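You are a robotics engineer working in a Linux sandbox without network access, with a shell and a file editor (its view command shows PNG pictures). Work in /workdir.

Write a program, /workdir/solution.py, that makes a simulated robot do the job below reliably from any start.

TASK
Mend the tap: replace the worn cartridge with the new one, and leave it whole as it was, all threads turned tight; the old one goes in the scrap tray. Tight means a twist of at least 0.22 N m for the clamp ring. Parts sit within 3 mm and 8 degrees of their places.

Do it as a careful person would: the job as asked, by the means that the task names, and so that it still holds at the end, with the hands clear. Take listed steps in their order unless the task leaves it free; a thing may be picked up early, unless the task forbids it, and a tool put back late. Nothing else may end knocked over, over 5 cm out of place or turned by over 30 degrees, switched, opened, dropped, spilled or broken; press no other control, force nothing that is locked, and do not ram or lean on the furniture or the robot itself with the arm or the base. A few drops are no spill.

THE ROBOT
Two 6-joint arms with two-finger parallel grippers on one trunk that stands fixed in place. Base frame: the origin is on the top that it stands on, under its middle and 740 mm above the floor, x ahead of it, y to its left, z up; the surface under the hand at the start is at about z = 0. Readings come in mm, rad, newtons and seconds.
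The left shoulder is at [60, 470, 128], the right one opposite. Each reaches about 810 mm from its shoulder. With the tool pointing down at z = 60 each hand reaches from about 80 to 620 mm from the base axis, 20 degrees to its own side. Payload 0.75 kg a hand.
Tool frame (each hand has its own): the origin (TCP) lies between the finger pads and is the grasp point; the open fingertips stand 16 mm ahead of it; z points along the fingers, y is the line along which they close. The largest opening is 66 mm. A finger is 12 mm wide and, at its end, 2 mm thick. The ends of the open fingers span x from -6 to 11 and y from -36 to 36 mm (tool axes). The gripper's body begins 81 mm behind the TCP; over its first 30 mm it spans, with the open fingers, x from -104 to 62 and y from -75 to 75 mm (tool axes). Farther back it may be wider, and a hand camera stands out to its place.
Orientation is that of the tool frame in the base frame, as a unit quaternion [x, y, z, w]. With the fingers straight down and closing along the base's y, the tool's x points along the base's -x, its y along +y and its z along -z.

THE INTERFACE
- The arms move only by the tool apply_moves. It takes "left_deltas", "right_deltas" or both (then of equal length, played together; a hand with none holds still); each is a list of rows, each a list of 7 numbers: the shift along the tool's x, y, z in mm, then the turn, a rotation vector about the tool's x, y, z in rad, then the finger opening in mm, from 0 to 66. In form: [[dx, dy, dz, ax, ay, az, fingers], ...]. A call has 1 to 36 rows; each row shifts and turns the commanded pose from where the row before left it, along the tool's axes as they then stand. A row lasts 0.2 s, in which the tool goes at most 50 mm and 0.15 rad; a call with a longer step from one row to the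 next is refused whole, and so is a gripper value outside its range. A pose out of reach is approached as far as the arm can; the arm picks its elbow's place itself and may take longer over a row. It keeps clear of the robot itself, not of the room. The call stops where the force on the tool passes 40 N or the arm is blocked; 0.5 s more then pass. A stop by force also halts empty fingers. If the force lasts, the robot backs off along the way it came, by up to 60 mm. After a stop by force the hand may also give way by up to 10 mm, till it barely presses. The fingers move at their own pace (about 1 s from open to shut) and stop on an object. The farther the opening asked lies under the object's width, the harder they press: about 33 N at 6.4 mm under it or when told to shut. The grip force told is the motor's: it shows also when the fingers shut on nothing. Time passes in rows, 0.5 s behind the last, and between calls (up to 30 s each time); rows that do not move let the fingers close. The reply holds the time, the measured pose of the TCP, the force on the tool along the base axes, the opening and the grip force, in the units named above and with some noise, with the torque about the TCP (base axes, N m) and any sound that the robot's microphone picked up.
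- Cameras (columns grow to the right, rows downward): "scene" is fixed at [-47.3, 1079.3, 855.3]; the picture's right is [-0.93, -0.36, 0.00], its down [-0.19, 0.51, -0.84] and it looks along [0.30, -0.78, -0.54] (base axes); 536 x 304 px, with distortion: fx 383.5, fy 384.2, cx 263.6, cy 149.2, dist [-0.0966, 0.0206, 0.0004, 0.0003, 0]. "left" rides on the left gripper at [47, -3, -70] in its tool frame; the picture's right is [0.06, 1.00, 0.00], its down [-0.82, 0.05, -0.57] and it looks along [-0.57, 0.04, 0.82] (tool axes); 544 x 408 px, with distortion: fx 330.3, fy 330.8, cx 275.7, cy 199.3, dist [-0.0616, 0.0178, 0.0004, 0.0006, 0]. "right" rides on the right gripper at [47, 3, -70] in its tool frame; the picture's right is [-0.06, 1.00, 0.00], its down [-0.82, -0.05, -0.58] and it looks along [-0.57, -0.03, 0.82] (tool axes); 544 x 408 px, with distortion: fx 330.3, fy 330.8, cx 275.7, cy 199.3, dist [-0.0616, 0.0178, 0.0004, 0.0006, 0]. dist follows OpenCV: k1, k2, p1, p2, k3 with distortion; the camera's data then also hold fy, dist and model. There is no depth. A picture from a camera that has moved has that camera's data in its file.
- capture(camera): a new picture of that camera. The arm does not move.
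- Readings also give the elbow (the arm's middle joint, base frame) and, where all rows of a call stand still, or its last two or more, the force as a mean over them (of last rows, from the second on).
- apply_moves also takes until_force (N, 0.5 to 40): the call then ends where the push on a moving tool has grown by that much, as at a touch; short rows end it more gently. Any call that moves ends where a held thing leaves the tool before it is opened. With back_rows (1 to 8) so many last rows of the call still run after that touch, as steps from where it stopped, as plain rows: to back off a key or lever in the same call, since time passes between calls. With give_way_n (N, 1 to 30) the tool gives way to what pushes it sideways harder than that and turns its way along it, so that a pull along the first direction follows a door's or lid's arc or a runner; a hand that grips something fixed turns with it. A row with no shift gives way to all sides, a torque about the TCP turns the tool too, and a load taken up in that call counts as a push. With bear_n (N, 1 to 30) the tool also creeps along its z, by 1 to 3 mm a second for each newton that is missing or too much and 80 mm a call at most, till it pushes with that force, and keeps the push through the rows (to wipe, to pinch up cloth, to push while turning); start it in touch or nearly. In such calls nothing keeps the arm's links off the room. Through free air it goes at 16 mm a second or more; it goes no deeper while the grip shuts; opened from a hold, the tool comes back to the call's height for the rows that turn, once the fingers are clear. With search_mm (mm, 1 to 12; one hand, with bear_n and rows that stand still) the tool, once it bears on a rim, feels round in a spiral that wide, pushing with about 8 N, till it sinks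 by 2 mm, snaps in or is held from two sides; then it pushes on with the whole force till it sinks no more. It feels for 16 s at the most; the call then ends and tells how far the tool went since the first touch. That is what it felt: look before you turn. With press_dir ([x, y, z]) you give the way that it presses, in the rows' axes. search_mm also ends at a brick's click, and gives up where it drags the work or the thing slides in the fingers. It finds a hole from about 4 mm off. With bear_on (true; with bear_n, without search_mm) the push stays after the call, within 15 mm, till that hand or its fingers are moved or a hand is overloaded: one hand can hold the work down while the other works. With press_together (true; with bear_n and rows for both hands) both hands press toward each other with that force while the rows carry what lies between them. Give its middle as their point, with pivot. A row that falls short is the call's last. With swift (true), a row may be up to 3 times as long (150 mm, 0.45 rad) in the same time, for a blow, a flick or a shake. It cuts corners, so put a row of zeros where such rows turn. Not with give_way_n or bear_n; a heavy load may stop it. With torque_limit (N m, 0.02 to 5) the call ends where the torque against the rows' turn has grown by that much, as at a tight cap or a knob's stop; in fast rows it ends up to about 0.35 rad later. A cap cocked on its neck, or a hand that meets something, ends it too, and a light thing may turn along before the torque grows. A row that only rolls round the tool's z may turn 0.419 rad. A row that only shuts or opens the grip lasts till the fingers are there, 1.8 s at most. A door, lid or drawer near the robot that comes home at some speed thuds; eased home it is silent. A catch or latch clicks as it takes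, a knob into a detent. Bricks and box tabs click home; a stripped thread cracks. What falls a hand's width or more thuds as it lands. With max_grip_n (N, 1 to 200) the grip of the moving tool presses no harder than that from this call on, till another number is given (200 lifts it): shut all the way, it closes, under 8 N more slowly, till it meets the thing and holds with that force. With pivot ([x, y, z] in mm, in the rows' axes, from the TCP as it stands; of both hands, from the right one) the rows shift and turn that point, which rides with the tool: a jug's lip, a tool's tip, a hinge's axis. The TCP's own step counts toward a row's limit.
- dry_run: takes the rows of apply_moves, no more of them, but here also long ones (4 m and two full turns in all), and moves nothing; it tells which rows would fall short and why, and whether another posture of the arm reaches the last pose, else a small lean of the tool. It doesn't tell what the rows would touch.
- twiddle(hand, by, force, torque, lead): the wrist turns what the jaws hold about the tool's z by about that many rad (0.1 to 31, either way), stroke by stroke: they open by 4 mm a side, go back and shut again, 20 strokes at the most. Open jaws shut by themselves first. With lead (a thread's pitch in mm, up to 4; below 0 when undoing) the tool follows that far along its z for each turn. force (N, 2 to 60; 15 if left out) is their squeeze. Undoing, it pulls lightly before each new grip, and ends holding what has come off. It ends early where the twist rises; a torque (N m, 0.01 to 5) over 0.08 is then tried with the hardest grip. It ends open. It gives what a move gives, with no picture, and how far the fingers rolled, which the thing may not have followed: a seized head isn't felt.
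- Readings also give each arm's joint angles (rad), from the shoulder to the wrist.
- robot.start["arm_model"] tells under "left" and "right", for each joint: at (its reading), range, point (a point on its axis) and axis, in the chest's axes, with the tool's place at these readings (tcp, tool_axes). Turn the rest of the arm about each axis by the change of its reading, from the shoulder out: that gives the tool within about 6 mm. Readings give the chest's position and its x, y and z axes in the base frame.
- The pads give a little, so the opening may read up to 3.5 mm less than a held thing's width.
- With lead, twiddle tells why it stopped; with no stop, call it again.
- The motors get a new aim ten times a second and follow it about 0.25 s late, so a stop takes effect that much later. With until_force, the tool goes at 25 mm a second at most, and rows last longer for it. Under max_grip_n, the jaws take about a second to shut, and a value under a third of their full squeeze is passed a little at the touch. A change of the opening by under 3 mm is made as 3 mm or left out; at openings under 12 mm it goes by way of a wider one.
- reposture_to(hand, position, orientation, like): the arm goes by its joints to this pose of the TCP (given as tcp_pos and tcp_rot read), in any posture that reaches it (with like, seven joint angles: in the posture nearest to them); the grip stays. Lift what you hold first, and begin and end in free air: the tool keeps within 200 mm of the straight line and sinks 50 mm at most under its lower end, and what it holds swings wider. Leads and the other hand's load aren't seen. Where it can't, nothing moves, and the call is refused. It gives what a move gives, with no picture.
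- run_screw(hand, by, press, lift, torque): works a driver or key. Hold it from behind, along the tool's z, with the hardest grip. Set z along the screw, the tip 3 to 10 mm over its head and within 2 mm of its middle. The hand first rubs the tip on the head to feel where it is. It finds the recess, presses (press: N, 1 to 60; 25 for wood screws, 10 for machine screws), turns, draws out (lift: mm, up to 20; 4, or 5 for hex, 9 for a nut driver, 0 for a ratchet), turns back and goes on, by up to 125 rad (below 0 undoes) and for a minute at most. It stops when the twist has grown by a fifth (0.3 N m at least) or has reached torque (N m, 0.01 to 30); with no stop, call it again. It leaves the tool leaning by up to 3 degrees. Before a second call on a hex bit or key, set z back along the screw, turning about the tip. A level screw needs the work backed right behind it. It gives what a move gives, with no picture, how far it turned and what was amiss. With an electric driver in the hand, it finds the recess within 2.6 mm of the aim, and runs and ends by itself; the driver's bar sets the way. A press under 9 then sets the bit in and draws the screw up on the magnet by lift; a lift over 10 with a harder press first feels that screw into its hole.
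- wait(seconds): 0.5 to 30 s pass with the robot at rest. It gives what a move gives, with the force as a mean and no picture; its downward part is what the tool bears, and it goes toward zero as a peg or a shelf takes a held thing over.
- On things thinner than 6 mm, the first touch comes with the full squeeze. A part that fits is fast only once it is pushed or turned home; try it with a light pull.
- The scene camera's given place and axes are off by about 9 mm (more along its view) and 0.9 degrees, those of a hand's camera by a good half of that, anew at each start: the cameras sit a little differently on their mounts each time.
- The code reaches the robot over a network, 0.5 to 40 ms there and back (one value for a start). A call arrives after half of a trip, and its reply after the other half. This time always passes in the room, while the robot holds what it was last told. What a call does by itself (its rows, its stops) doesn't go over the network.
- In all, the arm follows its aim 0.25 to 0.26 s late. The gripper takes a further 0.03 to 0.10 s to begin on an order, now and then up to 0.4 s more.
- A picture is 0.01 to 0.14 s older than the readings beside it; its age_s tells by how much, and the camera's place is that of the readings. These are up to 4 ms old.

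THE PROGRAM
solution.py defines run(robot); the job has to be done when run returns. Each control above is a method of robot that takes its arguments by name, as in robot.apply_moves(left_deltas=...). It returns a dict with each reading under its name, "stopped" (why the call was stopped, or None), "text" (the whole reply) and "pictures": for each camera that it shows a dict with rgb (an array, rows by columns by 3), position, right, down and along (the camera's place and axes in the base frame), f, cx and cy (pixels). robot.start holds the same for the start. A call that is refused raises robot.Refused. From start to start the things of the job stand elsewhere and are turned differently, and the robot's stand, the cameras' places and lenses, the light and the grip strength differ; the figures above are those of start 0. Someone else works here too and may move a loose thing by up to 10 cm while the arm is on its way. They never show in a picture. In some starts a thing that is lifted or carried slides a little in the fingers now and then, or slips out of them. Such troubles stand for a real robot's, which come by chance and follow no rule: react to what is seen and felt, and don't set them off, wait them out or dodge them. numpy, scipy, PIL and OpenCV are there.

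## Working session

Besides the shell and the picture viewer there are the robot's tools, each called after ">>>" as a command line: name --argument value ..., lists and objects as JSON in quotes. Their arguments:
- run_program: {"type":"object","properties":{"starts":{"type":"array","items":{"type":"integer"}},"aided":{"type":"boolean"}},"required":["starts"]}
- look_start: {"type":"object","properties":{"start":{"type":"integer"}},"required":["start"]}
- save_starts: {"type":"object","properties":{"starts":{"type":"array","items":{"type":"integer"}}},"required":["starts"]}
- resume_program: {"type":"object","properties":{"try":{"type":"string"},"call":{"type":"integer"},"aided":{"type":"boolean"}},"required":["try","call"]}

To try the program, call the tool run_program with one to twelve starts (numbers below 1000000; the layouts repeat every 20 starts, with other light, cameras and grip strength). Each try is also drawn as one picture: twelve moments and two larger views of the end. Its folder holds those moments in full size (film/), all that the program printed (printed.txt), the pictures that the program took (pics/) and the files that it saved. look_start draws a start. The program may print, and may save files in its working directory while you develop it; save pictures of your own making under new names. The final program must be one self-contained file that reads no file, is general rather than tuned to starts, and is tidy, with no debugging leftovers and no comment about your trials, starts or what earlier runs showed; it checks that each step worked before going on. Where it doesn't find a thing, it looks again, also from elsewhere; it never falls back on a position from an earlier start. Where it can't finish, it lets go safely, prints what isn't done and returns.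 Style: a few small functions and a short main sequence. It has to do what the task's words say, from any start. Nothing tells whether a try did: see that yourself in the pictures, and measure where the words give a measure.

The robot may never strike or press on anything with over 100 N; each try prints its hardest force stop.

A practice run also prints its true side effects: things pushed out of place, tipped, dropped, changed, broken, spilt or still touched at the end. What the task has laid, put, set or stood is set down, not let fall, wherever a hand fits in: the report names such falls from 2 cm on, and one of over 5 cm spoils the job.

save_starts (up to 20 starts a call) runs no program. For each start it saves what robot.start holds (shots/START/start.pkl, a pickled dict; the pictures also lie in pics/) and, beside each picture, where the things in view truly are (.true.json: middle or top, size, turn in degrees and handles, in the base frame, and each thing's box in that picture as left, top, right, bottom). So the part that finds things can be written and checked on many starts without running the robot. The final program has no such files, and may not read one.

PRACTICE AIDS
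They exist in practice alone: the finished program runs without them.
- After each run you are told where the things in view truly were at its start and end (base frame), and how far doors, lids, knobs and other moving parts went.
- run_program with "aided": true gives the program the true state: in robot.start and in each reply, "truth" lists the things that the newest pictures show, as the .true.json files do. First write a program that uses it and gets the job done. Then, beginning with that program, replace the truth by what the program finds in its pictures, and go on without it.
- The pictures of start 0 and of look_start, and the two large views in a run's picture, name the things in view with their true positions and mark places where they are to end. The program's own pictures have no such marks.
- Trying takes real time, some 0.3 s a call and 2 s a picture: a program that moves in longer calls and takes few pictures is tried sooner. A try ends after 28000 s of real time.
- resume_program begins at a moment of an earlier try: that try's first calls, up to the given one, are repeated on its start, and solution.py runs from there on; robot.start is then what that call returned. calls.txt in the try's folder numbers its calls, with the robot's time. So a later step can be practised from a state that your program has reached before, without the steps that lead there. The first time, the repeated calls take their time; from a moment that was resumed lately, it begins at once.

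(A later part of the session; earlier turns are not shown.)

```bash
cd /workdir && ls && wc -l src/*.py && cat b.sh d.sh && cat src/a_geom.py src/b_view.py
```

```text
b.sh
d.sh
dev
pics
runs
shots
solution.py
src
start0
tmp
  112 src/a_geom.py
  105 src/b_view.py
  120 src/c_calib.py
  155 src/d_parts.py
  199 src/e_arm.py
  209 src/f_bench.py
  442 src/g_work.py
 1342 total
#!/bin/bash
# b.sh exp.py [state.pkl]
cd /workdir
{ cat src/[a-y]_*.py dev/devutil.py; [ -n "$2" ] && echo "BLOB='$(base64 -w0 $2)'"; cat $1 dev/rec.py; } > solution.py
python3 -c "import ast;ast.parse(open('solution.py').read())"
#!/bin/bash
cat /workdir/runs/$1*/dev.txt | sed 's/  */ /g; s/\[ /[/g; s/ \]/]/g; s/ T \[[^]]*\]//; s/ gf .*//; s/ t [0-9.]* p / /' | cut -c1-${2:-190}
"""Replace the cartridge of a mixer tap.

All places are in the tap's frame (mm): the origin lies on the table under the
tap's axis, the spout points along -x and z is up. Each arm finds this frame,
and its own errors, by looking at the tap's wooden plate.
"""
from dataclasses import dataclass
from itertools import chain

import cv2
import numpy as np
from scipy.ndimage import gaussian_filter1d, map_coordinates
from scipy.spatial.transform import Rotation

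UP = np.array([0., 0., 1.])
PLATE = np.array([45., 60., 14.])  # half length, half width, thickness
SCREWS = np.array([(x, y, 14.5) for x in (-35, 35) for y in (-50, 50)])
# One finger's outline as the hand camera sees it (tool axes, y from the pad).
FINGER = np.array([(16., 19.6, -25.), (7.8, 1.4, 16.), (7.75, 0., 16.),
                   (-2.15, 0., 16.), (-20.6, 5.1, -35.)])
REACH = 555.  # from the shoulder, for work with the fingers down
SWEEP = 4.8  # rad by which the wrist turns the ring in one grip
TIGHT = .36  # N m, with a margin over the 0.22 asked
LOOKOUTS = ((190, 200, -45), (150, 170, -15), (240, 200, -80), (150, 170, -120), (150, 260, 10))
SEEN = .26  # the likeness from which a part counts as seen


class Failed(Exception):
    """A step that cannot be carried out."""


# ---------------------------------------------------------------- geometry

def turn(vector):
    return cv2.Rodrigues(np.asarray(vector, float))[0]


def turn_of(matrix):
    return Rotation.from_matrix(matrix[:3, :3]).as_rotvec()


def frame(place=(0, 0, 0), axes=None):
    result = np.eye(4)
    result[:3, 3] = place
    if axes is not None:
        result[:3, :3] = axes
    return result


def inverse(pose):
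    return frame(-pose[:3, :3].T @ pose[:3, 3], pose[:3, :3].T)


def carry(pose, points):
    return np.asarray(points, float) @ pose[:3, :3].T + pose[:3, 3]


def nudged(pose, change):
    """The pose shifted by change[:3] and turned in place by change[3:6]."""
    return frame(pose[:3, 3] + change[:3], turn(change[3:6]) @ pose[:3, :3])


def gap(pose, goal):
    """The change that takes a pose to a goal."""
    return np.r_[goal[:3, 3] - pose[:3, 3], turn_of(goal[:3, :3] @ pose[:3, :3].T)]


def upright(place, yaw=0.):
    return frame(place, turn(UP * yaw))


def yaw_of(pose):
    return np.arctan2(pose[1, 0], pose[0, 0])


def hand_down(place, yaw=0.):
    """A tool pose with the fingers down and the camera facing along yaw."""
    return frame(place, turn(UP * yaw) @ np.diag([-1., 1., -1.]))


PAD = frame((-2.5, 0, 0))  # the TCP, from the middle of the fingertips


def raised(pose, height):
    return frame(UP * height) @ pose


def wrap(angle):
    return (angle + np.pi) % (2 * np.pi) - np.pi


def unit(vectors):
    return vectors / (np.linalg.norm(vectors, axis=-1, keepdims=True) + 1e-12)


def slopes(function, x, steps):
    """The function's value and its change per step of each unknown."""
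    value = function(x)
    return value, np.array([(function(x + 1e-3 * step) - value) * 1e3
                            for step in np.diag(steps)]).T


def solve(misfit, x, spread, rounds=4):
    """Robust least squares; the unknowns are expected within spread of zero."""
    for k in range(rounds):
        value, slope = slopes(misfit, x, spread)
        weighted = slope.T / (1 + (value / (1.5 if k else 4)) ** 2)
        x = x - spread * np.linalg.solve(weighted @ slope + np.eye(len(x)),
                                         weighted @ value + x / spread)
    return x


# ---------------------------------------------------------------- pictures

def sample(image, pixels):
    return map_coordinates(image, [pixels[..., 1], pixels[..., 0]], order=1, cval=np.nan)


def camera_pose(picture):
    axes = np.c_[picture["right"], picture["down"], picture["along"]]
    return frame(picture["position"], Rotation.from_matrix(axes).as_matrix())


class View:
    """A picture, its lens and the pose that it was taken from."""

    def __init__(self, picture, pose, hand=None, width=66.):
        self.rgb = picture["rgb"].astype(np.float32)
        self.red, self.green, self.blue = cv2.split(cv2.GaussianBlur(self.rgb, (0, 0), .7))
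        self.lens = np.array([[picture["f"], 0, picture["cx"]],
                              [0, picture.get("fy", picture["f"]), picture["cy"]], [0, 0, 1.]])
        self.dist = np.array(picture.get("dist", np.zeros(5)), float)
        self.pose, self.hand, self.width = pose, hand, width

    def project(self, points, pose=None):
        seen = carry(inverse(self.pose if pose is None else pose), points)
        depth = np.maximum(seen[..., 2], 1)
        x, y = seen[..., 0] / depth, seen[..., 1] / depth
        k1, k2, p1, p2, k3 = self.dist
        r = np.minimum(x * x + y * y, 2)
        gain = 1 + r * (k1 + r * (k2 + r * k3))
        bent = np.stack([x * gain + 2 * p1 * x * y + p2 * (r + 2 * x * x),
                         y * gain + 2 * p2 * x * y + p1 * (r + 2 * y * y)], -1)
        return bent * np.diag(self.lens)[:2] + self.lens[:2, 2]

    def at_height(self, pixels, height):
        """Where the rays through the pixels meet a level plane."""
        flat = cv2.undistortPoints(np.array(pixels, float).reshape(-1, 1, 2), self.lens, self.dist)
        rays = np.c_[flat[:, 0], np.ones(len(flat))] @ self.pose[:3, :3].T
        return self.pose[:3, 3] + rays * (height - self.pose[2, 3]) / np.minimum(rays[:, 2:], -1e-3)

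    def normals(self, points, tangents):
        """The pixels of outline points and the directions across the outline."""
        pixels = self.project(points)
        along = unit(self.project(points + .2 * unit(tangents)) - pixels)
        return pixels, along[:, ::-1] * (-1, 1)

    def colour(self, name):
        r, g, b = self.red + 6, self.green + 6, self.blue + 6
        bluish = (b > 1.15 * r) & (b > 30)
        r0, b0 = [channel / np.median(np.r_[channel[bluish & (b > 45)], 1]) for channel in (r, b)]
        vivid = b0 - r0 > .1 * (b0 + 1)  # bluer than the table
        return {"table": bluish & ~vivid,
                "blue": vivid,
                "chrome": ~bluish & (r < 1.5 * b),
                "wood": (g > 1.12 * b) & (r > 1.07 * g) & (r < 1.9 * g) & (g > 35),
                "brass": (g > 1.4 * b) & (r > g) & (r < 1.8 * g),
                "red": (r > 1.9 * g) & (r > 1.6 * b)}[name].astype(np.float32)

    def edges(self, blur):
        """Each pixel's edge as a complex number: its clearness, at twice its direction."""
        image = cv2.GaussianBlur(self.rgb, (0, 0), blur)
        down, right = np.gradient(image * blur, axis=(0, 1))
        squared = ((down - 1j * right) ** 2).sum(-1)
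        nearby = cv2.dilate(abs(squared), np.ones((2 * int(blur + 1.2) + 1,) * 2))
        return squared / (nearby + 1.2)

    def blot(self, image, points):
        """Blots out what a body with these corners hides."""
        cv2.fillConvexPoly(image, cv2.convexHull(self.project(points).astype(np.int32)), np.nan)

    def behind_fingers(self, points):
        pixels, across = self.project(points), carry(inverse(self.hand), points)[..., 1]
        hidden = np.zeros(across.shape, bool)
        for side in (-1, 1):
            corners = self.project(carry(self.hand, (FINGER + (0, self.width / 2, 0)) * (1, side, 1)))
            normals = unit(np.diff(corners, axis=0))[:, ::-1] * (-side, side)
            inside = (pixels @ normals.T - (corners[1:] * normals).sum(1)).max(-1) < 2
            hidden |= inside & (side * across > self.width / 2)
        return hidden


def scan_lines(pixels, normals, reach):
    return pixels[:, None] + np.arange(-reach - 3, reach + 3.1, .5)[:, None] * normals[:, None]


def rise(image, lines):
    return gaussian_filter1d(sample(image, lines), 1.2, axis=1, order=1)


def strongest(lines, strength, allowed, least):
    """The best edge on each scan line, to a fraction of a pixel, and whether it is one."""
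    strength = np.nan_to_num(strength)
    score = np.where(allowed, strength, 0)[:, 6:-6]
    i, k = np.arange(len(score)), score.argmax(1) + 6
    a, b, c = strength[i, k - 1], strength[i, k], strength[i, k + 1]
    shift = .5 * (a - c) / np.minimum(a - 2 * b + c, -1e-6)
    found = (score.max(1) > least) & (b >= a) & (b >= c)
    return lines[i, k] + shift[:, None] * (lines[:, 1] - lines[:, 0]), found


def grid(half_x, half_y, step, height=0.):
    x, y = np.meshgrid(np.arange(-half_x, half_x + step / 2, step),
                       np.arange(-half_y, half_y + step / 2, step), indexing="ij")
    return np.stack([x, y, np.full_like(x, height)], -1)
```

```bash
cd /workdir && cat src/c_calib.py src/d_parts.py
```

```text
# ------------------------------------------- the fingers and the tap's plate

def finger_outline(width):
    shares = (np.linspace(0, .95, 30), np.linspace(.4, .6, 3),
              np.linspace(.12, .88, 14), np.linspace(.06, 1, 30))
    points, tangents = [], []
    for side in (-1, 1):
        corners = (FINGER + (0, width / 2, 0)) * (1, side, 1)
        for start, end, share in zip(corners, corners[1:], shares):
            points.append(start + share[:, None] * (end - start))
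            tangents.append(np.tile(side * (end - start), (len(share), 1)))
    return np.vstack(points), np.vstack(tangents)


def fit_mount(view, width):
    """The camera's true pose on the hand, from the fingers' outline, or None."""
    given, grey = view.pose, (view.red + view.green + view.blue) / 3
    points, tangents = finger_outline(width)
    normals = view.normals(points, tangents)[1][::3]
    shifts = np.stack(np.meshgrid(*[np.arange(-14, 14.1, 1.4)] * 3), -1).reshape(-1, 1, 3)
    pixels = view.project(points[::3] - shifts)
    black = np.percentile(grey, 12) + 16
    dark = cv2.GaussianBlur((grey < black).astype(np.float32), (0, 0), 2)
    score = np.nansum(sample(dark, pixels - 5 * normals) - sample(dark, pixels + 5 * normals), 1)
    x = np.r_[shifts[score.argmax(), 0], 0, 0, 0]
    for reach in (8, 4, 2):
        view.pose = nudged(given, x)
        pixels, normals = view.normals(points, tangents)
        lines = scan_lines(pixels, normals, reach)
        edge, found = strongest(lines, rise(grey, lines), np.roll(sample(grey, lines), 7, 1) < black, 2)

        def misfit(x):
            return ((view.project(points, nudged(given, x)) - edge) * normals).sum(1)[found] * 6 / reach
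        x = solve(misfit, x, np.repeat([5, .007], 3))
    return nudged(given, x) if (abs(misfit(x)) < 2).sum() > 90 else None


def spot_plate(view, half, yaws):
    """The pose near the origin where the picture looks most like the plate, and a score."""
    cells = grid(half + 84, half + 84, 3., PLATE[2])
    pixels = view.project(cells)
    wood = np.nan_to_num(sample(view.colour("wood"), pixels))
    table = np.nan_to_num(sample(view.colour("table"), pixels))
    best = (-1, None)
    for yaw in yaws:
        outside = (abs(grid(84, 84, 3.) @ turn(UP * yaw)) - PLATE)[..., :2].max(-1)
        inner, outer = (outside < 0) & (outside > -16), (outside > 3) & (outside < 15)
        score = np.minimum(*[cv2.matchTemplate(image, (band / band.sum()).astype(np.float32), cv2.TM_CCORR)
                             for image, band in ((wood - table, inner), (table - wood, outer))])
        i, j = np.unravel_index(score.argmax(), score.shape)
        if score[i, j] > best[0]:
            best = (score[i, j], upright(cells[i + 28, j + 28] * (1, 1, 0), yaw))
    return best


def plate_edges(view, reach):
    """Points on the plate's top edges, the pixels where they are seen, and their normals."""
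    points, tangents, eye = [], [], view.pose[:3, 3]
    for out in np.array([(1., 0, 0), (0, 1, 0), (-1, 0, 0), (0, -1, 0)]):
        along = np.cross(UP, out)
        length = abs(along) @ PLATE - 3
        if not .015 < (out @ eye - abs(out) @ PLATE) / eye[2] < .2:  # a thin side face blurs the edge
            steps = np.arange(-length, length + .1, 1.5)[:, None]
            points.append((out + UP) * PLATE + steps * along)
            tangents.append(np.tile(along, (len(steps), 1)))
    points = np.vstack(points)
    pixels, normals = view.normals(points, np.vstack(tangents))
    lines = scan_lines(pixels, normals, reach)
    side = np.maximum(0, ((view.project(points * (1, 1, 0)) - pixels) * normals).sum(1))
    beyond = sample(view.blue - view.red, lines + ((side + 4)[:, None] * normals)[:, None])
    allowed = (np.roll(sample(view.colour("wood"), lines), 6, 1) > .5) & (beyond > 0)
    edge, found = strongest(lines, rise(-view.red, lines), allowed, 3)
    return points[found], edge[found], normals[found]


def screw_pixel(view, place):
    """The middle of the grey screw head near a place on the plate, or None."""
    patch = grid(7, 7, .35)
    radius = np.linalg.norm(patch, axis=-1)
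    rim = (radius > 5.8) & (radius < 7)
    for _ in range(4):
        pixels = view.project(patch + place)
        red, blue = sample(view.red, pixels), sample(view.blue, pixels)
        if np.isnan(red).any():
            return None
        warmth = np.percentile((blue / (red + 1))[radius < 4], 85) * red - blue
        around = np.median(warmth[rim])
        if around < 12:
            return None
        head = np.clip(1.5 - 2 * warmth / around, 0, 1) * (radius < 6)
        place = place + (head[..., None] * patch).sum((0, 1)) / head.sum()
    clean = np.percentile(warmth[rim], 3) > .5 * around and 22 < head.sum() * .35 ** 2 < 70
    return view.project(place) if clean else None


def fit_plate(view, spread):
    """Corrects the view's pose by the plate; gives the weight of that measurement, or None."""
    start, x, spread = view.pose, np.zeros(7), np.r_[np.repeat(spread, 3), .2]
    for reach in (14, 7, 4, 2.5, 2):
        points, edge, normals = plate_edges(view, reach)
        screws = [(place, screw_pixel(view, place)) for place in SCREWS if reach < 10]
        screws = [pair for pair in screws if pair[1] is not None]

        def misfit(x):
            pose = nudged(start, x)
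            parts = [((view.project(points, pose) - edge) * normals).sum(1) + x[6]]
            parts += [view.project(place, pose) - pixel for place, pixel in screws] * 8
            return np.concatenate(parts) * 5 / reach
        x = solve(misfit, x, spread)
        view.pose = nudged(start, x)
    value, slope = slopes(misfit, x, spread)
    good = abs(value) < 2
    if VERB: print('   plate', good.sum(), len(good), len(screws), x[:3], np.degrees(x[3:6]), '%.2f %.2f' % (x[6], value[good].std() * .4))  #DEV
    if good.sum() < 90 or good.mean() < .93 or len(screws) < 2 or np.linalg.norm((x / spread)[:6]) > 4:
        view.pose = start
        return None
    known = np.linalg.inv(slope[good].T @ slope[good] / 4 + np.eye(7))[:6, :6]
    return known * np.outer(spread[:6], spread[:6])


# ------------------------------------------------------------------- parts

def circle(radius, middle, count=36):
    angles = np.linspace(0, 2 * np.pi, count + 1)
    return np.c_[np.cos(angles), np.sin(angles), 0 * angles] * radius / np.cos(np.pi / count) + middle


def path(corners, step=2.5):
    corners = np.array(corners, float)
    sides = [np.linspace(a, b, int(np.linalg.norm(b - a) / step) + 1, endpoint=False)
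             for a, b in zip(corners, corners[1:])]
    return np.vstack(sides + [corners[-1:]])


def prism(back, front, half, low, high):
    """The top and the upright edges of a block."""
    top = np.array([(back, -half, high), (front, -half, high), (front, half, high), (back, half, high)])
    return [path(top[[0, 1, 2, 3, 0]])] + [path([corner, (*corner[:2], low)]) for corner in top if low < high]


class Shape:
    """A part's looks: a turned profile (radius, height), further edges, and coloured spots."""

    def __init__(self, profile, rims, lines, spots):
        self.profile, self.round = np.array(profile, float), not lines
        lines = [circle(r, (0, 0, z), int(12 + 1.5 * r)) for r, z in rims] + lines
        self.points = np.vstack([(line[1:] + line[:-1]) / 2 for line in lines])
        self.tangents = unit(np.vstack([np.diff(line, axis=0) for line in lines]))
        self.spots = {name: np.array(points, float) for name, points in spots.items()}
        self.radius, self.height = self.profile.max(0)
        self.hull = np.vstack([self.points] + [circle(r, 0) for r in np.arange(self.radius, 0, -8)])

    def in_sight(self, view, pose, points):
        eye = carry(inverse(pose), view.pose[:3, 3])
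        rays = points + np.geomspace(.4, 70, 24)[:, None, None] * unit(eye - points)
        limit = np.interp(rays[..., 2], self.profile[:, 1], self.profile[:, 0], 0, 0)
        covered = (np.hypot(rays[..., 0], rays[..., 1]) < limit - .1).any(0)
        return ~covered & ~view.behind_fingers(carry(pose, points))

    def outline(self, view, pose):
        """The edge points that show at a pose, and their tangents."""
        eye = carry(inverse(pose), view.pose[:3, 3])
        off = np.arccos(min(1, self.radius / (np.hypot(*eye[:2]) + 1e-6)))
        flanks = [self.radius * turn(UP * (np.arctan2(eye[1], eye[0]) + side))[:, 0] + UP * z
                  for side in (-off, off) for z in np.arange(2, self.profile[1, 1], 3)]
        points = np.vstack([self.points, flanks])
        tangents = np.vstack([self.tangents, [UP] * len(flanks)])
        shown = self.in_sight(view, pose, points) & (abs((unit(eye - points) * tangents).sum(1)) < .97)
        return points[shown], tangents[shown]


def likeness(view, shape, pose, poses, edges, colours):
    """How well each of the poses, which all lie near one pose, explains the picture."""
    def pixels_of(points):
        return view.project(points @ poses[:, :3, :3].transpose(0, 2, 1) + poses[:, None, :3, 3]) @ (1, 1j)

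    def values(image, pixels):
        x, y = np.rint(pixels.real).astype(int), np.rint(pixels.imag).astype(int)
        inside = (x >= 0) & (y >= 0) & (x < image.shape[1]) & (y < image.shape[0])
        return image[y * inside, x * inside] * inside

    thin = 1 + len(poses) // 9000
    points, tangents = [array[::thin] for array in shape.outline(view, pose)]
    pixels = pixels_of(points)
    along = (pixels_of(points + .1 * tangents) - pixels) ** 2
    fit = (values(edges, pixels) * along.conj() / (abs(along) + 1e-12)).real.sum(1) / (len(points) + 15 / thin)
    tint = [values(colours[name], pixels_of(spots)).mean(1) for name, spots in shape.spots.items()]
    return fit - .6 * np.maximum(.6 - np.array(tint), 0).mean(0)


def fit_shape(view, shape, guess, spread, axes=np.eye(3)):
    """The best pose within spread of a guess (shifts and turns along the given axes), and its score."""
    FITS.append((CALLS[0], shape.tag, guess, spread, axes, view.pose, view.hand, view.width))  #DEV
    random, spread = np.random.default_rng(0), np.array(spread) + 1e-6
    pivot = carry(guess, UP * shape.profile[1, 1])

    def poses_of(shares):
        changes = shares * spread
        turns = Rotation.from_rotvec(changes[:, 3:] @ axes.T).as_matrix()
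        poses = np.tile(guess, (len(changes), 1, 1))
        poses[:, :3, :3] = turns @ guess[:3, :3]
        poses[:, :3, 3] = pivot + changes[:, :3] @ axes.T + turns @ (guess[:3, 3] - pivot)
        return poses

    normals = view.normals(carry(guess, shape.points), shape.tangents @ guess[:3, :3].T)[1]
    slope = slopes(lambda x: (view.project(carry(poses_of(x[None])[0], shape.points)) * normals).sum(1),
                   np.zeros(6), np.ones(6))[1]
    metric = slope.T @ slope / len(slope)  # how far the outline moves, in square pixels
    count = int(np.clip(12 * np.sqrt(np.linalg.det(metric / 4 + np.eye(6))), 1000, 30000))
    best, batches = np.zeros((1, 6)), random.uniform(-1, 1, (1, count, 6))
    for blur, keep, reach in ((2.5, 16, 2), (1.8, 12, 1.2), (1.3, 8, .7), (1, 5, .45), (.8, 3, .3),
                              (.8, 1, .2), (.8, 1, .2)):
        edges, colours = view.edges(blur), {name: view.colour(name) for name in shape.spots}
        scores = np.concatenate([likeness(view, shape, pose, poses_of(batch), edges, colours)
                                 for pose, batch in zip(poses_of(best), batches)])
        ranked = rest = np.vstack(batches)[np.argsort(-scores)]
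        best = np.zeros((0, 6))
        while len(rest) and len(best) < keep:
            best, apart = np.vstack([best, rest[0]]), rest - rest[0]
            rest = rest[(apart @ metric * apart).sum(1) > (2 * reach) ** 2]
        scatter = np.linalg.inv(metric / reach ** 2 + 8 * np.eye(6))
        batches = np.clip(best[:, None] + random.multivariate_normal(np.zeros(6), scatter, (len(best), 200)), -1, 1)
    return poses_of(ranked[:20].mean(0)[None])[0], scores.max()


@dataclass(eq=False)
class Part:
    """A part of the tap. Its heights on the tap are those of its foot."""

    name: str
    shape: Shape
    seat: float  # where it sits
    entry: float  # where it meets the tap on its way down
    grip: float  # the grasp point, above its foot
    width: float  # between the fingers
    proud: float = 0.  # how far above its seat it rests until it is made fast
    clear: float = 172.  # where it is free of the tap
    press: float = 0.  # the opening with which the fingertips press it home
    turns: tuple = tuple(range(-180, 180, 15))  # the hand's yaws, in degrees, at which it can be gripped

    def __post_init__(self):
        self.pose = frame(UP * self.seat)
        self.shape.tag = self.name.split()[0]  #DEV

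    @property
    def place(self):
        return self.pose[:3, 3]

    def on_tap(self):
        return np.hypot(*self.place[:2]) < 15 and self.place[2] > 80


def cup(radius, height, hole, colour):
    profile = [(radius, 0), (radius, height - .8), (radius - .4, height)]
    return Shape(profile, profile + [(hole, height)], [], {colour: circle(17, UP * height, 12)})


def cartridge(name, colour):
    profile = [(15, 0), (15, 35.2), (8.6, 35.3), (8.6, 43.3), (4.6, 43.4), (4.6, 64.9), (3.4, 66.5)]
    lines = (prism(-4.6, 4.6, 4.6, 43.3, 64.9) + prism(-4.6, 4.6, 4.6, 43.3, 43.3)
             + prism(-3.4, 3.4, 3.4, 66.5, 66.5) + prism(-18, -14.7, 3.5, 0, 29)[:2] + [path([(-18, 3.5, 0), (-18, 3.5, 29)])])
    spots = {colour: np.vstack([circle(12, UP * z, 8) for z in (8, 35)])}
    return Part(name, Shape(profile, profile[1:4:2], lines, spots), seat=92, entry=110, grip=64, width=8,
                clear=128, turns=(0, 90, -90, 180))


def lever():
    profile = [(22, 0), (22, 23.7), (20, 26.1)]
    lines = [circle(2.5, (-8, y, 26.1), 10) for y in (-6, 6)]
    lines.append(path([(-22, -11.8, 22.7), (-81.7, -7.8, 35.2), (-81.7, 7.8, 35.2), (-22, 11.8, 22.7)], 3))
    spots = {"chrome": circle(16, UP * 26, 8), "red": [(-8, 6, 26)]}
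    return Part("lever", Shape(profile, profile[1:], lines, spots), seat=140.5, entry=159, grip=24.5, width=42,
                press=20, turns=(0, 20, -20, 40, -40))
```

```bash
cd /workdir && cat src/e_arm.py src/f_bench.py
```

```text
# -------------------------------------------------------------------- arms

class Arm:
    """One arm, moved by where its hand truly is rather than by where it is read."""

    JOINTS = (0, 1, 3, 4, 5, 6)
    BACK_OFF = np.array([.016, -.065, -.03, -.034, .03, .034])
    # Unknown errors: the tap's x, y and yaw, the table's height, six joint offsets.
    SPREAD = np.array([500, 500, 3, 2, .002, .02, .02, .05, .05, .05])

    def __init__(self, robot, side):
        self.robot, self.side, self.sign = robot, side, 1 if side == "left" else -1
        self.model = robot.start["arm_model"][side]
        self.chest = np.array(robot.start["chest position"])
        self.errors = np.zeros(len(self.SPREAD))
        self.sightings = []
        self.opening, self.load, self.held, self.sounds = 66., None, None, ""
        self.read(robot.start)
        self.mount = inverse(self.reading) @ camera_pose(robot.start["pictures"][side])

    def read(self, reply):
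        def value(name):
            return np.array(reply[f"{self.side}_{name}"], float)
        self.reading = frame(value("tcp_pos"), Rotation.from_quat(value("tcp_rot")).as_matrix())
        self.angles, self.force = value("joint angles"), value("contact_force")
        self.torque, self.width, self.squeeze = value("ft_torque"), float(value("width")), value("gripper_force")
        self.reply, self.sounds = reply, self.sounds + str(reply.get("heard") or "")

    def send(self, rows, **options):
        try:
            self.read(self.robot.apply_moves(**{f"{self.side}_deltas": np.array(rows, float).tolist()}, **options))
        except self.robot.Refused as refusal:
            raise Failed(f"a move was refused ({refusal})") from refusal
        if self.load and not self.holds(self.load):
            raise Failed(f"the {self.load.name} is slipping from the fingers")

    def chain(self, angles):
        pose = np.eye(4)
        for j, angle in zip(self.JOINTS, angles):
            axes = turn(np.array(self.model["axis"][j]) * (angle - self.model["at"][j]))
            point = self.chest + self.model["point"][j]
            pose = pose @ frame(point - axes @ point, axes)
        return pose

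    def correction(self, angles, errors):
        """Takes a pose as it is read to the true pose in the tap's frame."""
        angles = angles[list(self.JOINTS)]
        tap = upright((errors[0], errors[1], errors[3]), errors[2])
        return inverse(tap) @ self.chain(angles + errors[4:]) @ inverse(self.chain(angles))

    @property
    def pose(self):
        return self.correction(self.angles, self.errors) @ self.reading

    @property
    def place(self):
        return self.pose[:3, 3]

    def from_base(self, point):
        return carry(inverse(upright((*self.errors[:2], 0), self.errors[2])), point)

    @property
    def shoulder(self):
        return self.from_base(self.chest + self.model["point"][1])

    def bearing(self, place):
        return np.arctan2(*(place - self.shoulder)[1::-1])

    def unwound(self, pose):
        """The hand's yaw at a pose, counted the way round that the wrist can turn."""
        bearing = self.bearing(pose[:3, 3])
        return bearing + wrap(np.arctan2(-pose[0, 1], pose[1, 1]) - bearing)

    def distance(self, place):
        return np.hypot(*(place - self.shoulder)[:2])

    def inward(self, place):
        return unit((self.shoulder - place) * (1, 1, 0))

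    def holds(self, part):
        return abs(self.width - part.width) < 4 and self.squeeze > 12

    def in_reach(self, pose):
        """The pose, drawn toward the shoulder as far as the arm's length asks."""
        wrist = carry(pose, (0, 0, -200)) - self.shoulder
        out = wrist * (1, 1, 0)
        return frame(-unit(out) * max(0, np.linalg.norm(out) - np.sqrt(598 ** 2 - wrist[2] ** 2))) @ pose

    def look(self):
        picture = self.robot.capture(camera=self.side)["pictures"][self.side]
        View.arm = self  #DEV
        return View(picture, self.pose @ self.mount, self.pose, self.width)

    def learn(self, view, doubt):
        """Refits the arm's errors to all sightings of the plate, this one included."""
        camera, angles = self.reading @ self.mount, self.angles
        play = slopes(lambda e: gap(view.pose, self.correction(angles, e) @ camera), self.errors,
                      np.r_[.2, .2, 0, .2, np.full(6, .002)])[1]
        weight = np.linalg.inv(np.linalg.cholesky(doubt + play @ play.T))
        self.sightings.append((angles, camera, view.pose, weight))
        self.errors = solve(lambda e: np.concatenate([w @ gap(seen, self.correction(a, e) @ c) / 2
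                                                      for a, c, seen, w in self.sightings]),
                            self.errors, self.SPREAD)
        if VERB: print('   learn', self.errors[[0, 1, 3]], np.degrees(self.errors[[2, 4, 5, 6, 7, 8, 9]]), 'left', show(gap(self.pose, view.pose @ inverse(self.mount))))  #DEV

    def centre_on(self, part):
        """Takes the place where a seated part is seen as that of the tap's axis."""
        self.errors[:2] += (turn(UP * self.errors[2]) @ part.place)[:2]
        part.pose[:2, 3] = 0

    def rows(self, poses, step=30., spin=.14):
        """Rows that take the hand from where it is through the poses."""
        rows, here = [], self.pose
        for pose in poses:
            change = gap(here, pose)
            count = int(np.ceil(max(np.linalg.norm(change[:3]) / step, np.linalg.norm(change[3:]) / spin, 1)))
            for _ in range(count):
                there = nudged(here, change / count)
                row = inverse(here) @ there
                rows.append([*row[:3, 3], *turn_of(row), self.opening])
                here = there
        return rows

    def play(self, rows, **options):
        """Runs the rows; tells whether they ran to their end."""
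        for k in range(0, len(rows), 36):
            self.send(rows[k:k + 36], **options)
            if self.reply["stopped"]:
                return False
        return True

    def still(self, count):
        return [[0, 0, 0, 0, 0, 0, self.opening]] * count

    def shift(self, offset, step=30., **options):
        return self.play(self.rows([frame(offset) @ self.pose], step), **options)

    def go(self, goal, within=8., step=30., tries=3):
        """Moves to a pose, and corrects until the hand is that near to it."""
        while np.linalg.norm(gap(self.pose, goal) * np.repeat([1, 60], 3)) > within:
            tries -= 1
            if tries < 0 or not self.play(self.rows([goal], step)):
                return False
        return True

    def roll_to(self, yaw):
        spin = self.unwound(hand_down(self.place, yaw)) - self.unwound(self.pose)
        count = int(abs(spin) / .35) + 1
        self.play([[0, 0, 0, 0, 0, -spin / count, self.opening]] * count)

    def settle(self, goal, within=.9, level=2.5, tries=5):
        """Comes down onto a pose with every joint moving the same way as always, so that
        friction and play leave the hand at the same spot each time."""
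        for k in range(tries):
            angles = self.angles[list(self.JOINTS)]
            swing = self.chain(angles + self.BACK_OFF) @ inverse(self.chain(angles))
            aim = nudged(self.pose, gap(self.pose, goal) * (1 if k < 2 else .6))
            above = aim @ inverse(self.reading) @ swing @ self.reading
            self.play(self.rows([above, above, aim], 12) + self.still(1))
            miss = gap(self.pose, goal)
            if np.hypot(*miss[:2]) < within and abs(miss[2]) < level and np.linalg.norm(miss[3:]) < .02 * within:
                break
        if VERB: print('   settle', k + 1, show(miss))  #DEV

    def wobble_down(self, depth, radius, count=36, twist=0.):
        """Sinks while the wrist sways the fingers in a small circle."""
        start, wrist, poses = self.pose, frame((0, 0, -200)), []
        for k in range(1, count + 1):
            share = min(.4 + .8 * k / count, 1, (count - k) / 4)
            sway = share * radius / 200 * np.array([np.cos(k * .9), np.sin(k * .9), 0])
            poses.append(raised(start, -depth * k / count) @ wrist @ frame(axes=turn(sway)) @ inverse(wrist)
                         @ upright((0, 0, 0), share * twist * np.sin(k * .55)))
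        return self.play(self.rows(poses))

    def fingers(self, opening, **options):
        self.opening = float(np.clip(opening, 0, 66))
        self.play(self.still(2), **options)


def aim_camera(arm, eye, target):
    """The tool pose from which the hand's camera looks from eye at target."""
    along = unit(np.subtract(target, eye))
    right = unit(np.cross(UP, along))
    return frame(eye, np.c_[right, np.cross(along, right), along]) @ inverse(arm.mount)


def sight_plate(arm, search=0):
    """Looks at the plate and corrects the arm by it; gives the view, or None."""
    view = arm.look()
    if search:
        score, plate = spot_plate(view, search, [0.])
        view.pose = inverse(plate) @ view.pose
    doubt = fit_plate(view, (20, .06) if search else (4, .012))
    if doubt is None:
        return None
    arm.learn(view, doubt)
    return view


# ------------------------------------------------------------------- table

class Bench:
    """The arms, the parts, and what is known of the table around the tap."""

    CELLS = grid(500, 500, 5.)

    def __init__(self, robot):
        self.left, self.right = self.arms = Arm(robot, "left"), Arm(robot, "right")
        self.lever = lever()
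        self.shroud = Part("shroud", cup(25.15, 46, 11.2, "chrome"), seat=92, entry=132, grip=35, width=48,
                           proud=2, press=34)
        self.ring = Part("ring", cup(22.05, 34, 10.4, "brass"), seat=98, entry=127, grip=26, width=43, proud=4)
        self.worn, self.new = cartridge("worn cartridge", "wood"), cartridge("new cartridge", "blue")
        self.parts = [self.lever, self.shroud, self.ring, self.worn, self.new]
        self.bare = np.zeros(self.CELLS.shape[:2], bool)
        self.tray, self.tray_cells = None, self.bare.copy()

    def shown_as(self, view, image, height=0.):
        seen = np.nan_to_num(sample(image, view.project(self.CELLS + UP * height))) > .5
        return cv2.medianBlur(seen.astype(np.uint8), 5) > 0

    def note(self, view):
        """Notes where the picture shows the bare table, and not just its image in the chrome."""
        table = view.colour("table")
        view.blot(table, np.vstack([circle(34, UP * z) for z in (0, 180)]))
        view.blot(table, np.vstack([circle(18, (x, 0, z)) for x in (0, -110) for z in (50, 95)]))
        self.bare |= self.shown_as(view, table) & ~view.behind_fingers(self.CELLS)

    def other(self, arm):
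        return self.right if arm is self.left else self.left

    def arm_for(self, place, wanted):
        """The wanted arm if it reaches the place, else the nearer one."""
        return wanted if wanted.distance(place) < REACH else min(self.arms, key=lambda arm: arm.distance(place))

    def distance(self, place):
        return np.linalg.norm((self.CELLS - place)[..., :2], axis=-1)

    def heights(self, without=None):
        """How high things stand at each cell; unknown things count as steep ridges."""
        plate = (abs(self.CELLS) <= PLATE).all(-1)
        unknown = cv2.morphologyEx(np.uint8(~(self.bare | plate | self.tray_cells)), cv2.MORPH_CLOSE, np.ones((5, 5)))
        hills = np.minimum(10 * cv2.distanceTransform(unknown, cv2.DIST_L2, 3), 270)
        heights = unknown * cv2.dilate(hills, np.ones((1, 31))) + 25 * self.tray_cells + PLATE[2] * plate
        mast = self.left.from_base((0, 0, 0))
        columns = [((0, 0, 110), 27), (mast + UP * 70, 55), (mast + UP * 270, 25)]
        columns += [((x, 0, 92), 14) for x in range(-110, 0, 10)]
        columns += [(part.place + UP * part.shape.height, part.shape.radius)
                    for part in self.parts if part is not without]
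        if without is not self.lever:
            columns += [(carry(self.lever.pose, (x, 0, 37)), 12) for x in range(-75, -20, 10)]
        for place, radius in columns:
            heights = np.maximum(heights, place[2] * (self.distance(place) < radius))
        return heights.astype(np.float32)

    def headroom(self, arm, poses, without=None):
        """How far each pose would have to rise for the hand and its load to clear everything."""
        half = arm.width / 2
        body = [grid(10, half + 5, 5., 16.), grid(20, half + 25, 10., -30.), grid(80, 75, 15., -81.) - (20, 0, 0),
                grid(10, 20, 10., -60.) + (55, 0, 0)]
        points = np.vstack([piece.reshape(-1, 3) for piece in body])
        if arm.load:
            points = np.vstack([points, carry(arm.held, arm.load.shape.hull)])
        heights = cv2.dilate(self.heights(without or arm.load), np.ones((3, 3)))
        places = np.array([carry(pose, points) for pose in poses])
        cells = np.clip(np.rint((places - self.CELLS[0, 0]) / 5).astype(int), 0, len(heights) - 1)
        return (heights[cells[..., 0], cells[..., 1]] - places[..., 2]).max(1)

    def free_spot(self, part, arms, near):
        """A place on the bare table for a part, with room for the hand and in the arms' reach."""
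        room, elbow_room = [5 * cv2.distanceTransform(np.uint8(self.heights(part) <= height), cv2.DIST_L2, 5)
                            for height in (0, part.grip + 70)]
        if part is self.lever:
            room = np.minimum(room, np.roll(room, 12, 0))
        reach, mast = np.array([self.distance(arm.shoulder) for arm in arms]), self.left.from_base((0, 0, 0))
        score = (np.minimum(room, 70) + np.minimum(elbow_room, 100) - .05 * self.distance(near)
                 - .3 * np.maximum(reach.max(0) - 490, 0))
        score[(reach.max(0) > REACH - 10) | (reach.min(0) < 200) | (room < part.shape.radius + 10)
              | (self.distance(mast) < 110) | (self.CELLS[..., 0] < mast[0] + 70)] = -np.inf
        if not np.isfinite(score.max()):
            raise Failed(f"there is no room for the {part.name}")
        return self.CELLS.reshape(-1, 3)[score.argmax()]


def travel(bench, arm, goal):
    """Takes the hand to a pose, over whatever stands in the way."""
    start = arm.pose
    change = gap(start, goal)[:3]
    spin = arm.unwound(goal) - arm.unwound(start)
    rest = gap(nudged(start, np.r_[0, 0, 0, 0, 0, spin]), goal)
    shares = np.linspace(0, 1, 2 + int(max(np.linalg.norm(change) / 25, abs(spin) / .13)))
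    way = [nudged(nudged(start, np.r_[0, 0, 0, 0, 0, spin * share]), rest * share) for share in shares]
    line = np.array([pose[2, 3] for pose in way])
    needed = line + np.maximum(bench.headroom(arm, way) + 14, 0)
    needed = np.minimum(np.maximum.accumulate(needed), np.maximum.accumulate(needed[::-1])[::-1])
    lifts = np.maximum(np.minimum(needed, 260) - line, 0)
    if lifts[0] > 4:
        arm.go(arm.in_reach(raised(start, lifts[0])), 6)
    way = [arm.in_reach(raised(pose, lift)) for pose, lift in zip(way[1:] + [goal], [*lifts[1:], 0])]
    if not arm.play(arm.rows(way)) or not arm.go(way[-1], 30):
        raise Failed(f"the {arm.side} arm did not get there: {arm.reply['stopped'] or 'it fell short'}")


def make_way(bench, arm):
    """Takes a hand up and off to its own side."""
    rest = hand_down(arm.from_base((190, 260 * arm.sign, 270)))
    if np.linalg.norm(arm.place - rest[:3, 3]) > 40:
        travel(bench, arm, rest)


def find_mount(arm):
    """Finds where the camera truly sits on the hand."""
    for x, y, yaw in LOOKOUTS:
        view = look_from(arm, x, arm.sign * y, arm.sign * yaw)
        view.pose = arm.mount
        mount = fit_mount(view, arm.width)
        if mount is not None:
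            print('mount', arm.side, show(gap(arm.mount, mount)))  #DEV
            arm.mount = mount
            return
    raise Failed(f"the {arm.side} hand's camera cannot make out its fingers")


def find_tap(arm):
    """Finds roughly where the tap stands; its spout has to face the robot, more or less."""
    for station in LOOKOUTS:
        score, plate = spot_plate(look_from(arm, *station), 450, np.radians(np.arange(-40, 41, 10)))
        print('find_tap', arm.side, score, plate[:3, 3], np.degrees(yaw_of(plate)))  #DEV
        if score > .3:
            arm.errors[:3] = *plate[:2, 3], yaw_of(plate)
            return
    raise Failed("the tap is nowhere to be seen")


def calibrate(arm, stations):
    """Measures the arm's errors by looking at the plate from the stations; gives the views."""
    views = []
    for shift in ((0, 0, 0), (-15, 0, 30), (15, 0, 50)):
        for *place, yaw in stations:
            arm.go(arm.in_reach(hand_down(np.add(place, shift), np.radians(yaw))))
            views.append(sight_plate(arm, 0 if arm.sightings else 40))
        if len(arm.sightings) >= len(stations) / 2:
            return [view for view in views if view]
    raise Failed(f"the {arm.side} hand's camera cannot make out the tap's plate")


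def look_from(arm, x, y, yaw):
    """Looks from high over a place given in the robot's own frame."""
    arm.go(hand_down(arm.from_base((x, y, 270)), np.radians(yaw)))
    return arm.look()


def patches(view, colour, height):
    """The patches of a colour, as if they lay at a height: middle, length and width of each."""
    mask = cv2.morphologyEx(view.colour(colour).astype(np.uint8), cv2.MORPH_OPEN, np.ones((3, 3)))
    for outline in cv2.findContours(mask, cv2.RETR_EXTERNAL, cv2.CHAIN_APPROX_NONE)[0]:
        middle, size, _ = cv2.minAreaRect(view.at_height(outline, height)[:, :2].astype(np.float32))
        yield np.array([*middle, 0]), max(size), min(size)


def spot_tray(bench, view):
    """Notes where the picture shows the scrap tray; tells whether it shows all of it."""
    for middle, length, width in sorted(patches(view, "red", 22), key=lambda patch: -patch[2]):
        whole = abs(length - 123) < 18 and abs(width - 93) < 18
        if whole or bench.tray is not None and width > 25 and np.linalg.norm(middle - bench.tray) < 170:
            bench.tray = middle
            bench.tray_cells = bench.shown_as(view, view.colour("red"), 22) & (bench.distance(middle) < 85)
            return whole
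    return False


def spot_cartridge(view, part):
    """Notes where the picture shows the new cartridge; tells whether it does."""
    for middle, length, width in patches(view, "blue", 25):
        if 22 < width < 45 and length < 80:
            pose, score = fit_shape(view, part.shape, frame(middle), (15, 15, 0, 0, 0, .8))
            print('blue', middle, length, width, score)  #DEV
            if score > SEEN:
                part.pose = pose
                return True
    return False


def survey(bench):
    """Calibrates both arms and finds the new cartridge, the tray and the free table."""
    left, right = bench.arms
    find_mount(right)
    find_mount(left)
    find_tap(left)
    views = calibrate(left, ((-70, 20, 260, 0), (-40, 0, 220, 0), (-50, 65, 215, 0), (-50, -50, 215, 0),
                             (50, 70, 215, -180), (45, 75, 215, -90), (0, 130, 170, -90), (-70, 125, 170, 0)))
    views.append(look_from(left, 130, 230, 0))
    right.errors[:3] = left.errors[:3]
    views += calibrate(right, ((0, -140, 270, 90), (50, -120, 200, 180), (-20, -130, 140, 90),
                               (-70, -130, 200, 90), (-80, -130, 200, 0)))
    views += [look_from(left, 230, 340, -100), look_from(right, 170, -330, 130), look_from(right, 170, -330, 60),
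              look_from(right, 100, -240, 0)]
    for view in views:
        bench.note(view)
    further = (look_from(arm, x, arm.sign * y, arm.sign * yaw) for x, y, yaw in LOOKOUTS for arm in bench.arms)
    tray = cartridge = False
    for view in chain(reversed(views), further):
        tray, cartridge = tray or spot_tray(bench, view), cartridge or spot_cartridge(view, bench.new)
        if tray and cartridge:
            return
    raise Failed(f"the {'new cartridge' if tray else 'scrap tray'} is nowhere to be seen")
```

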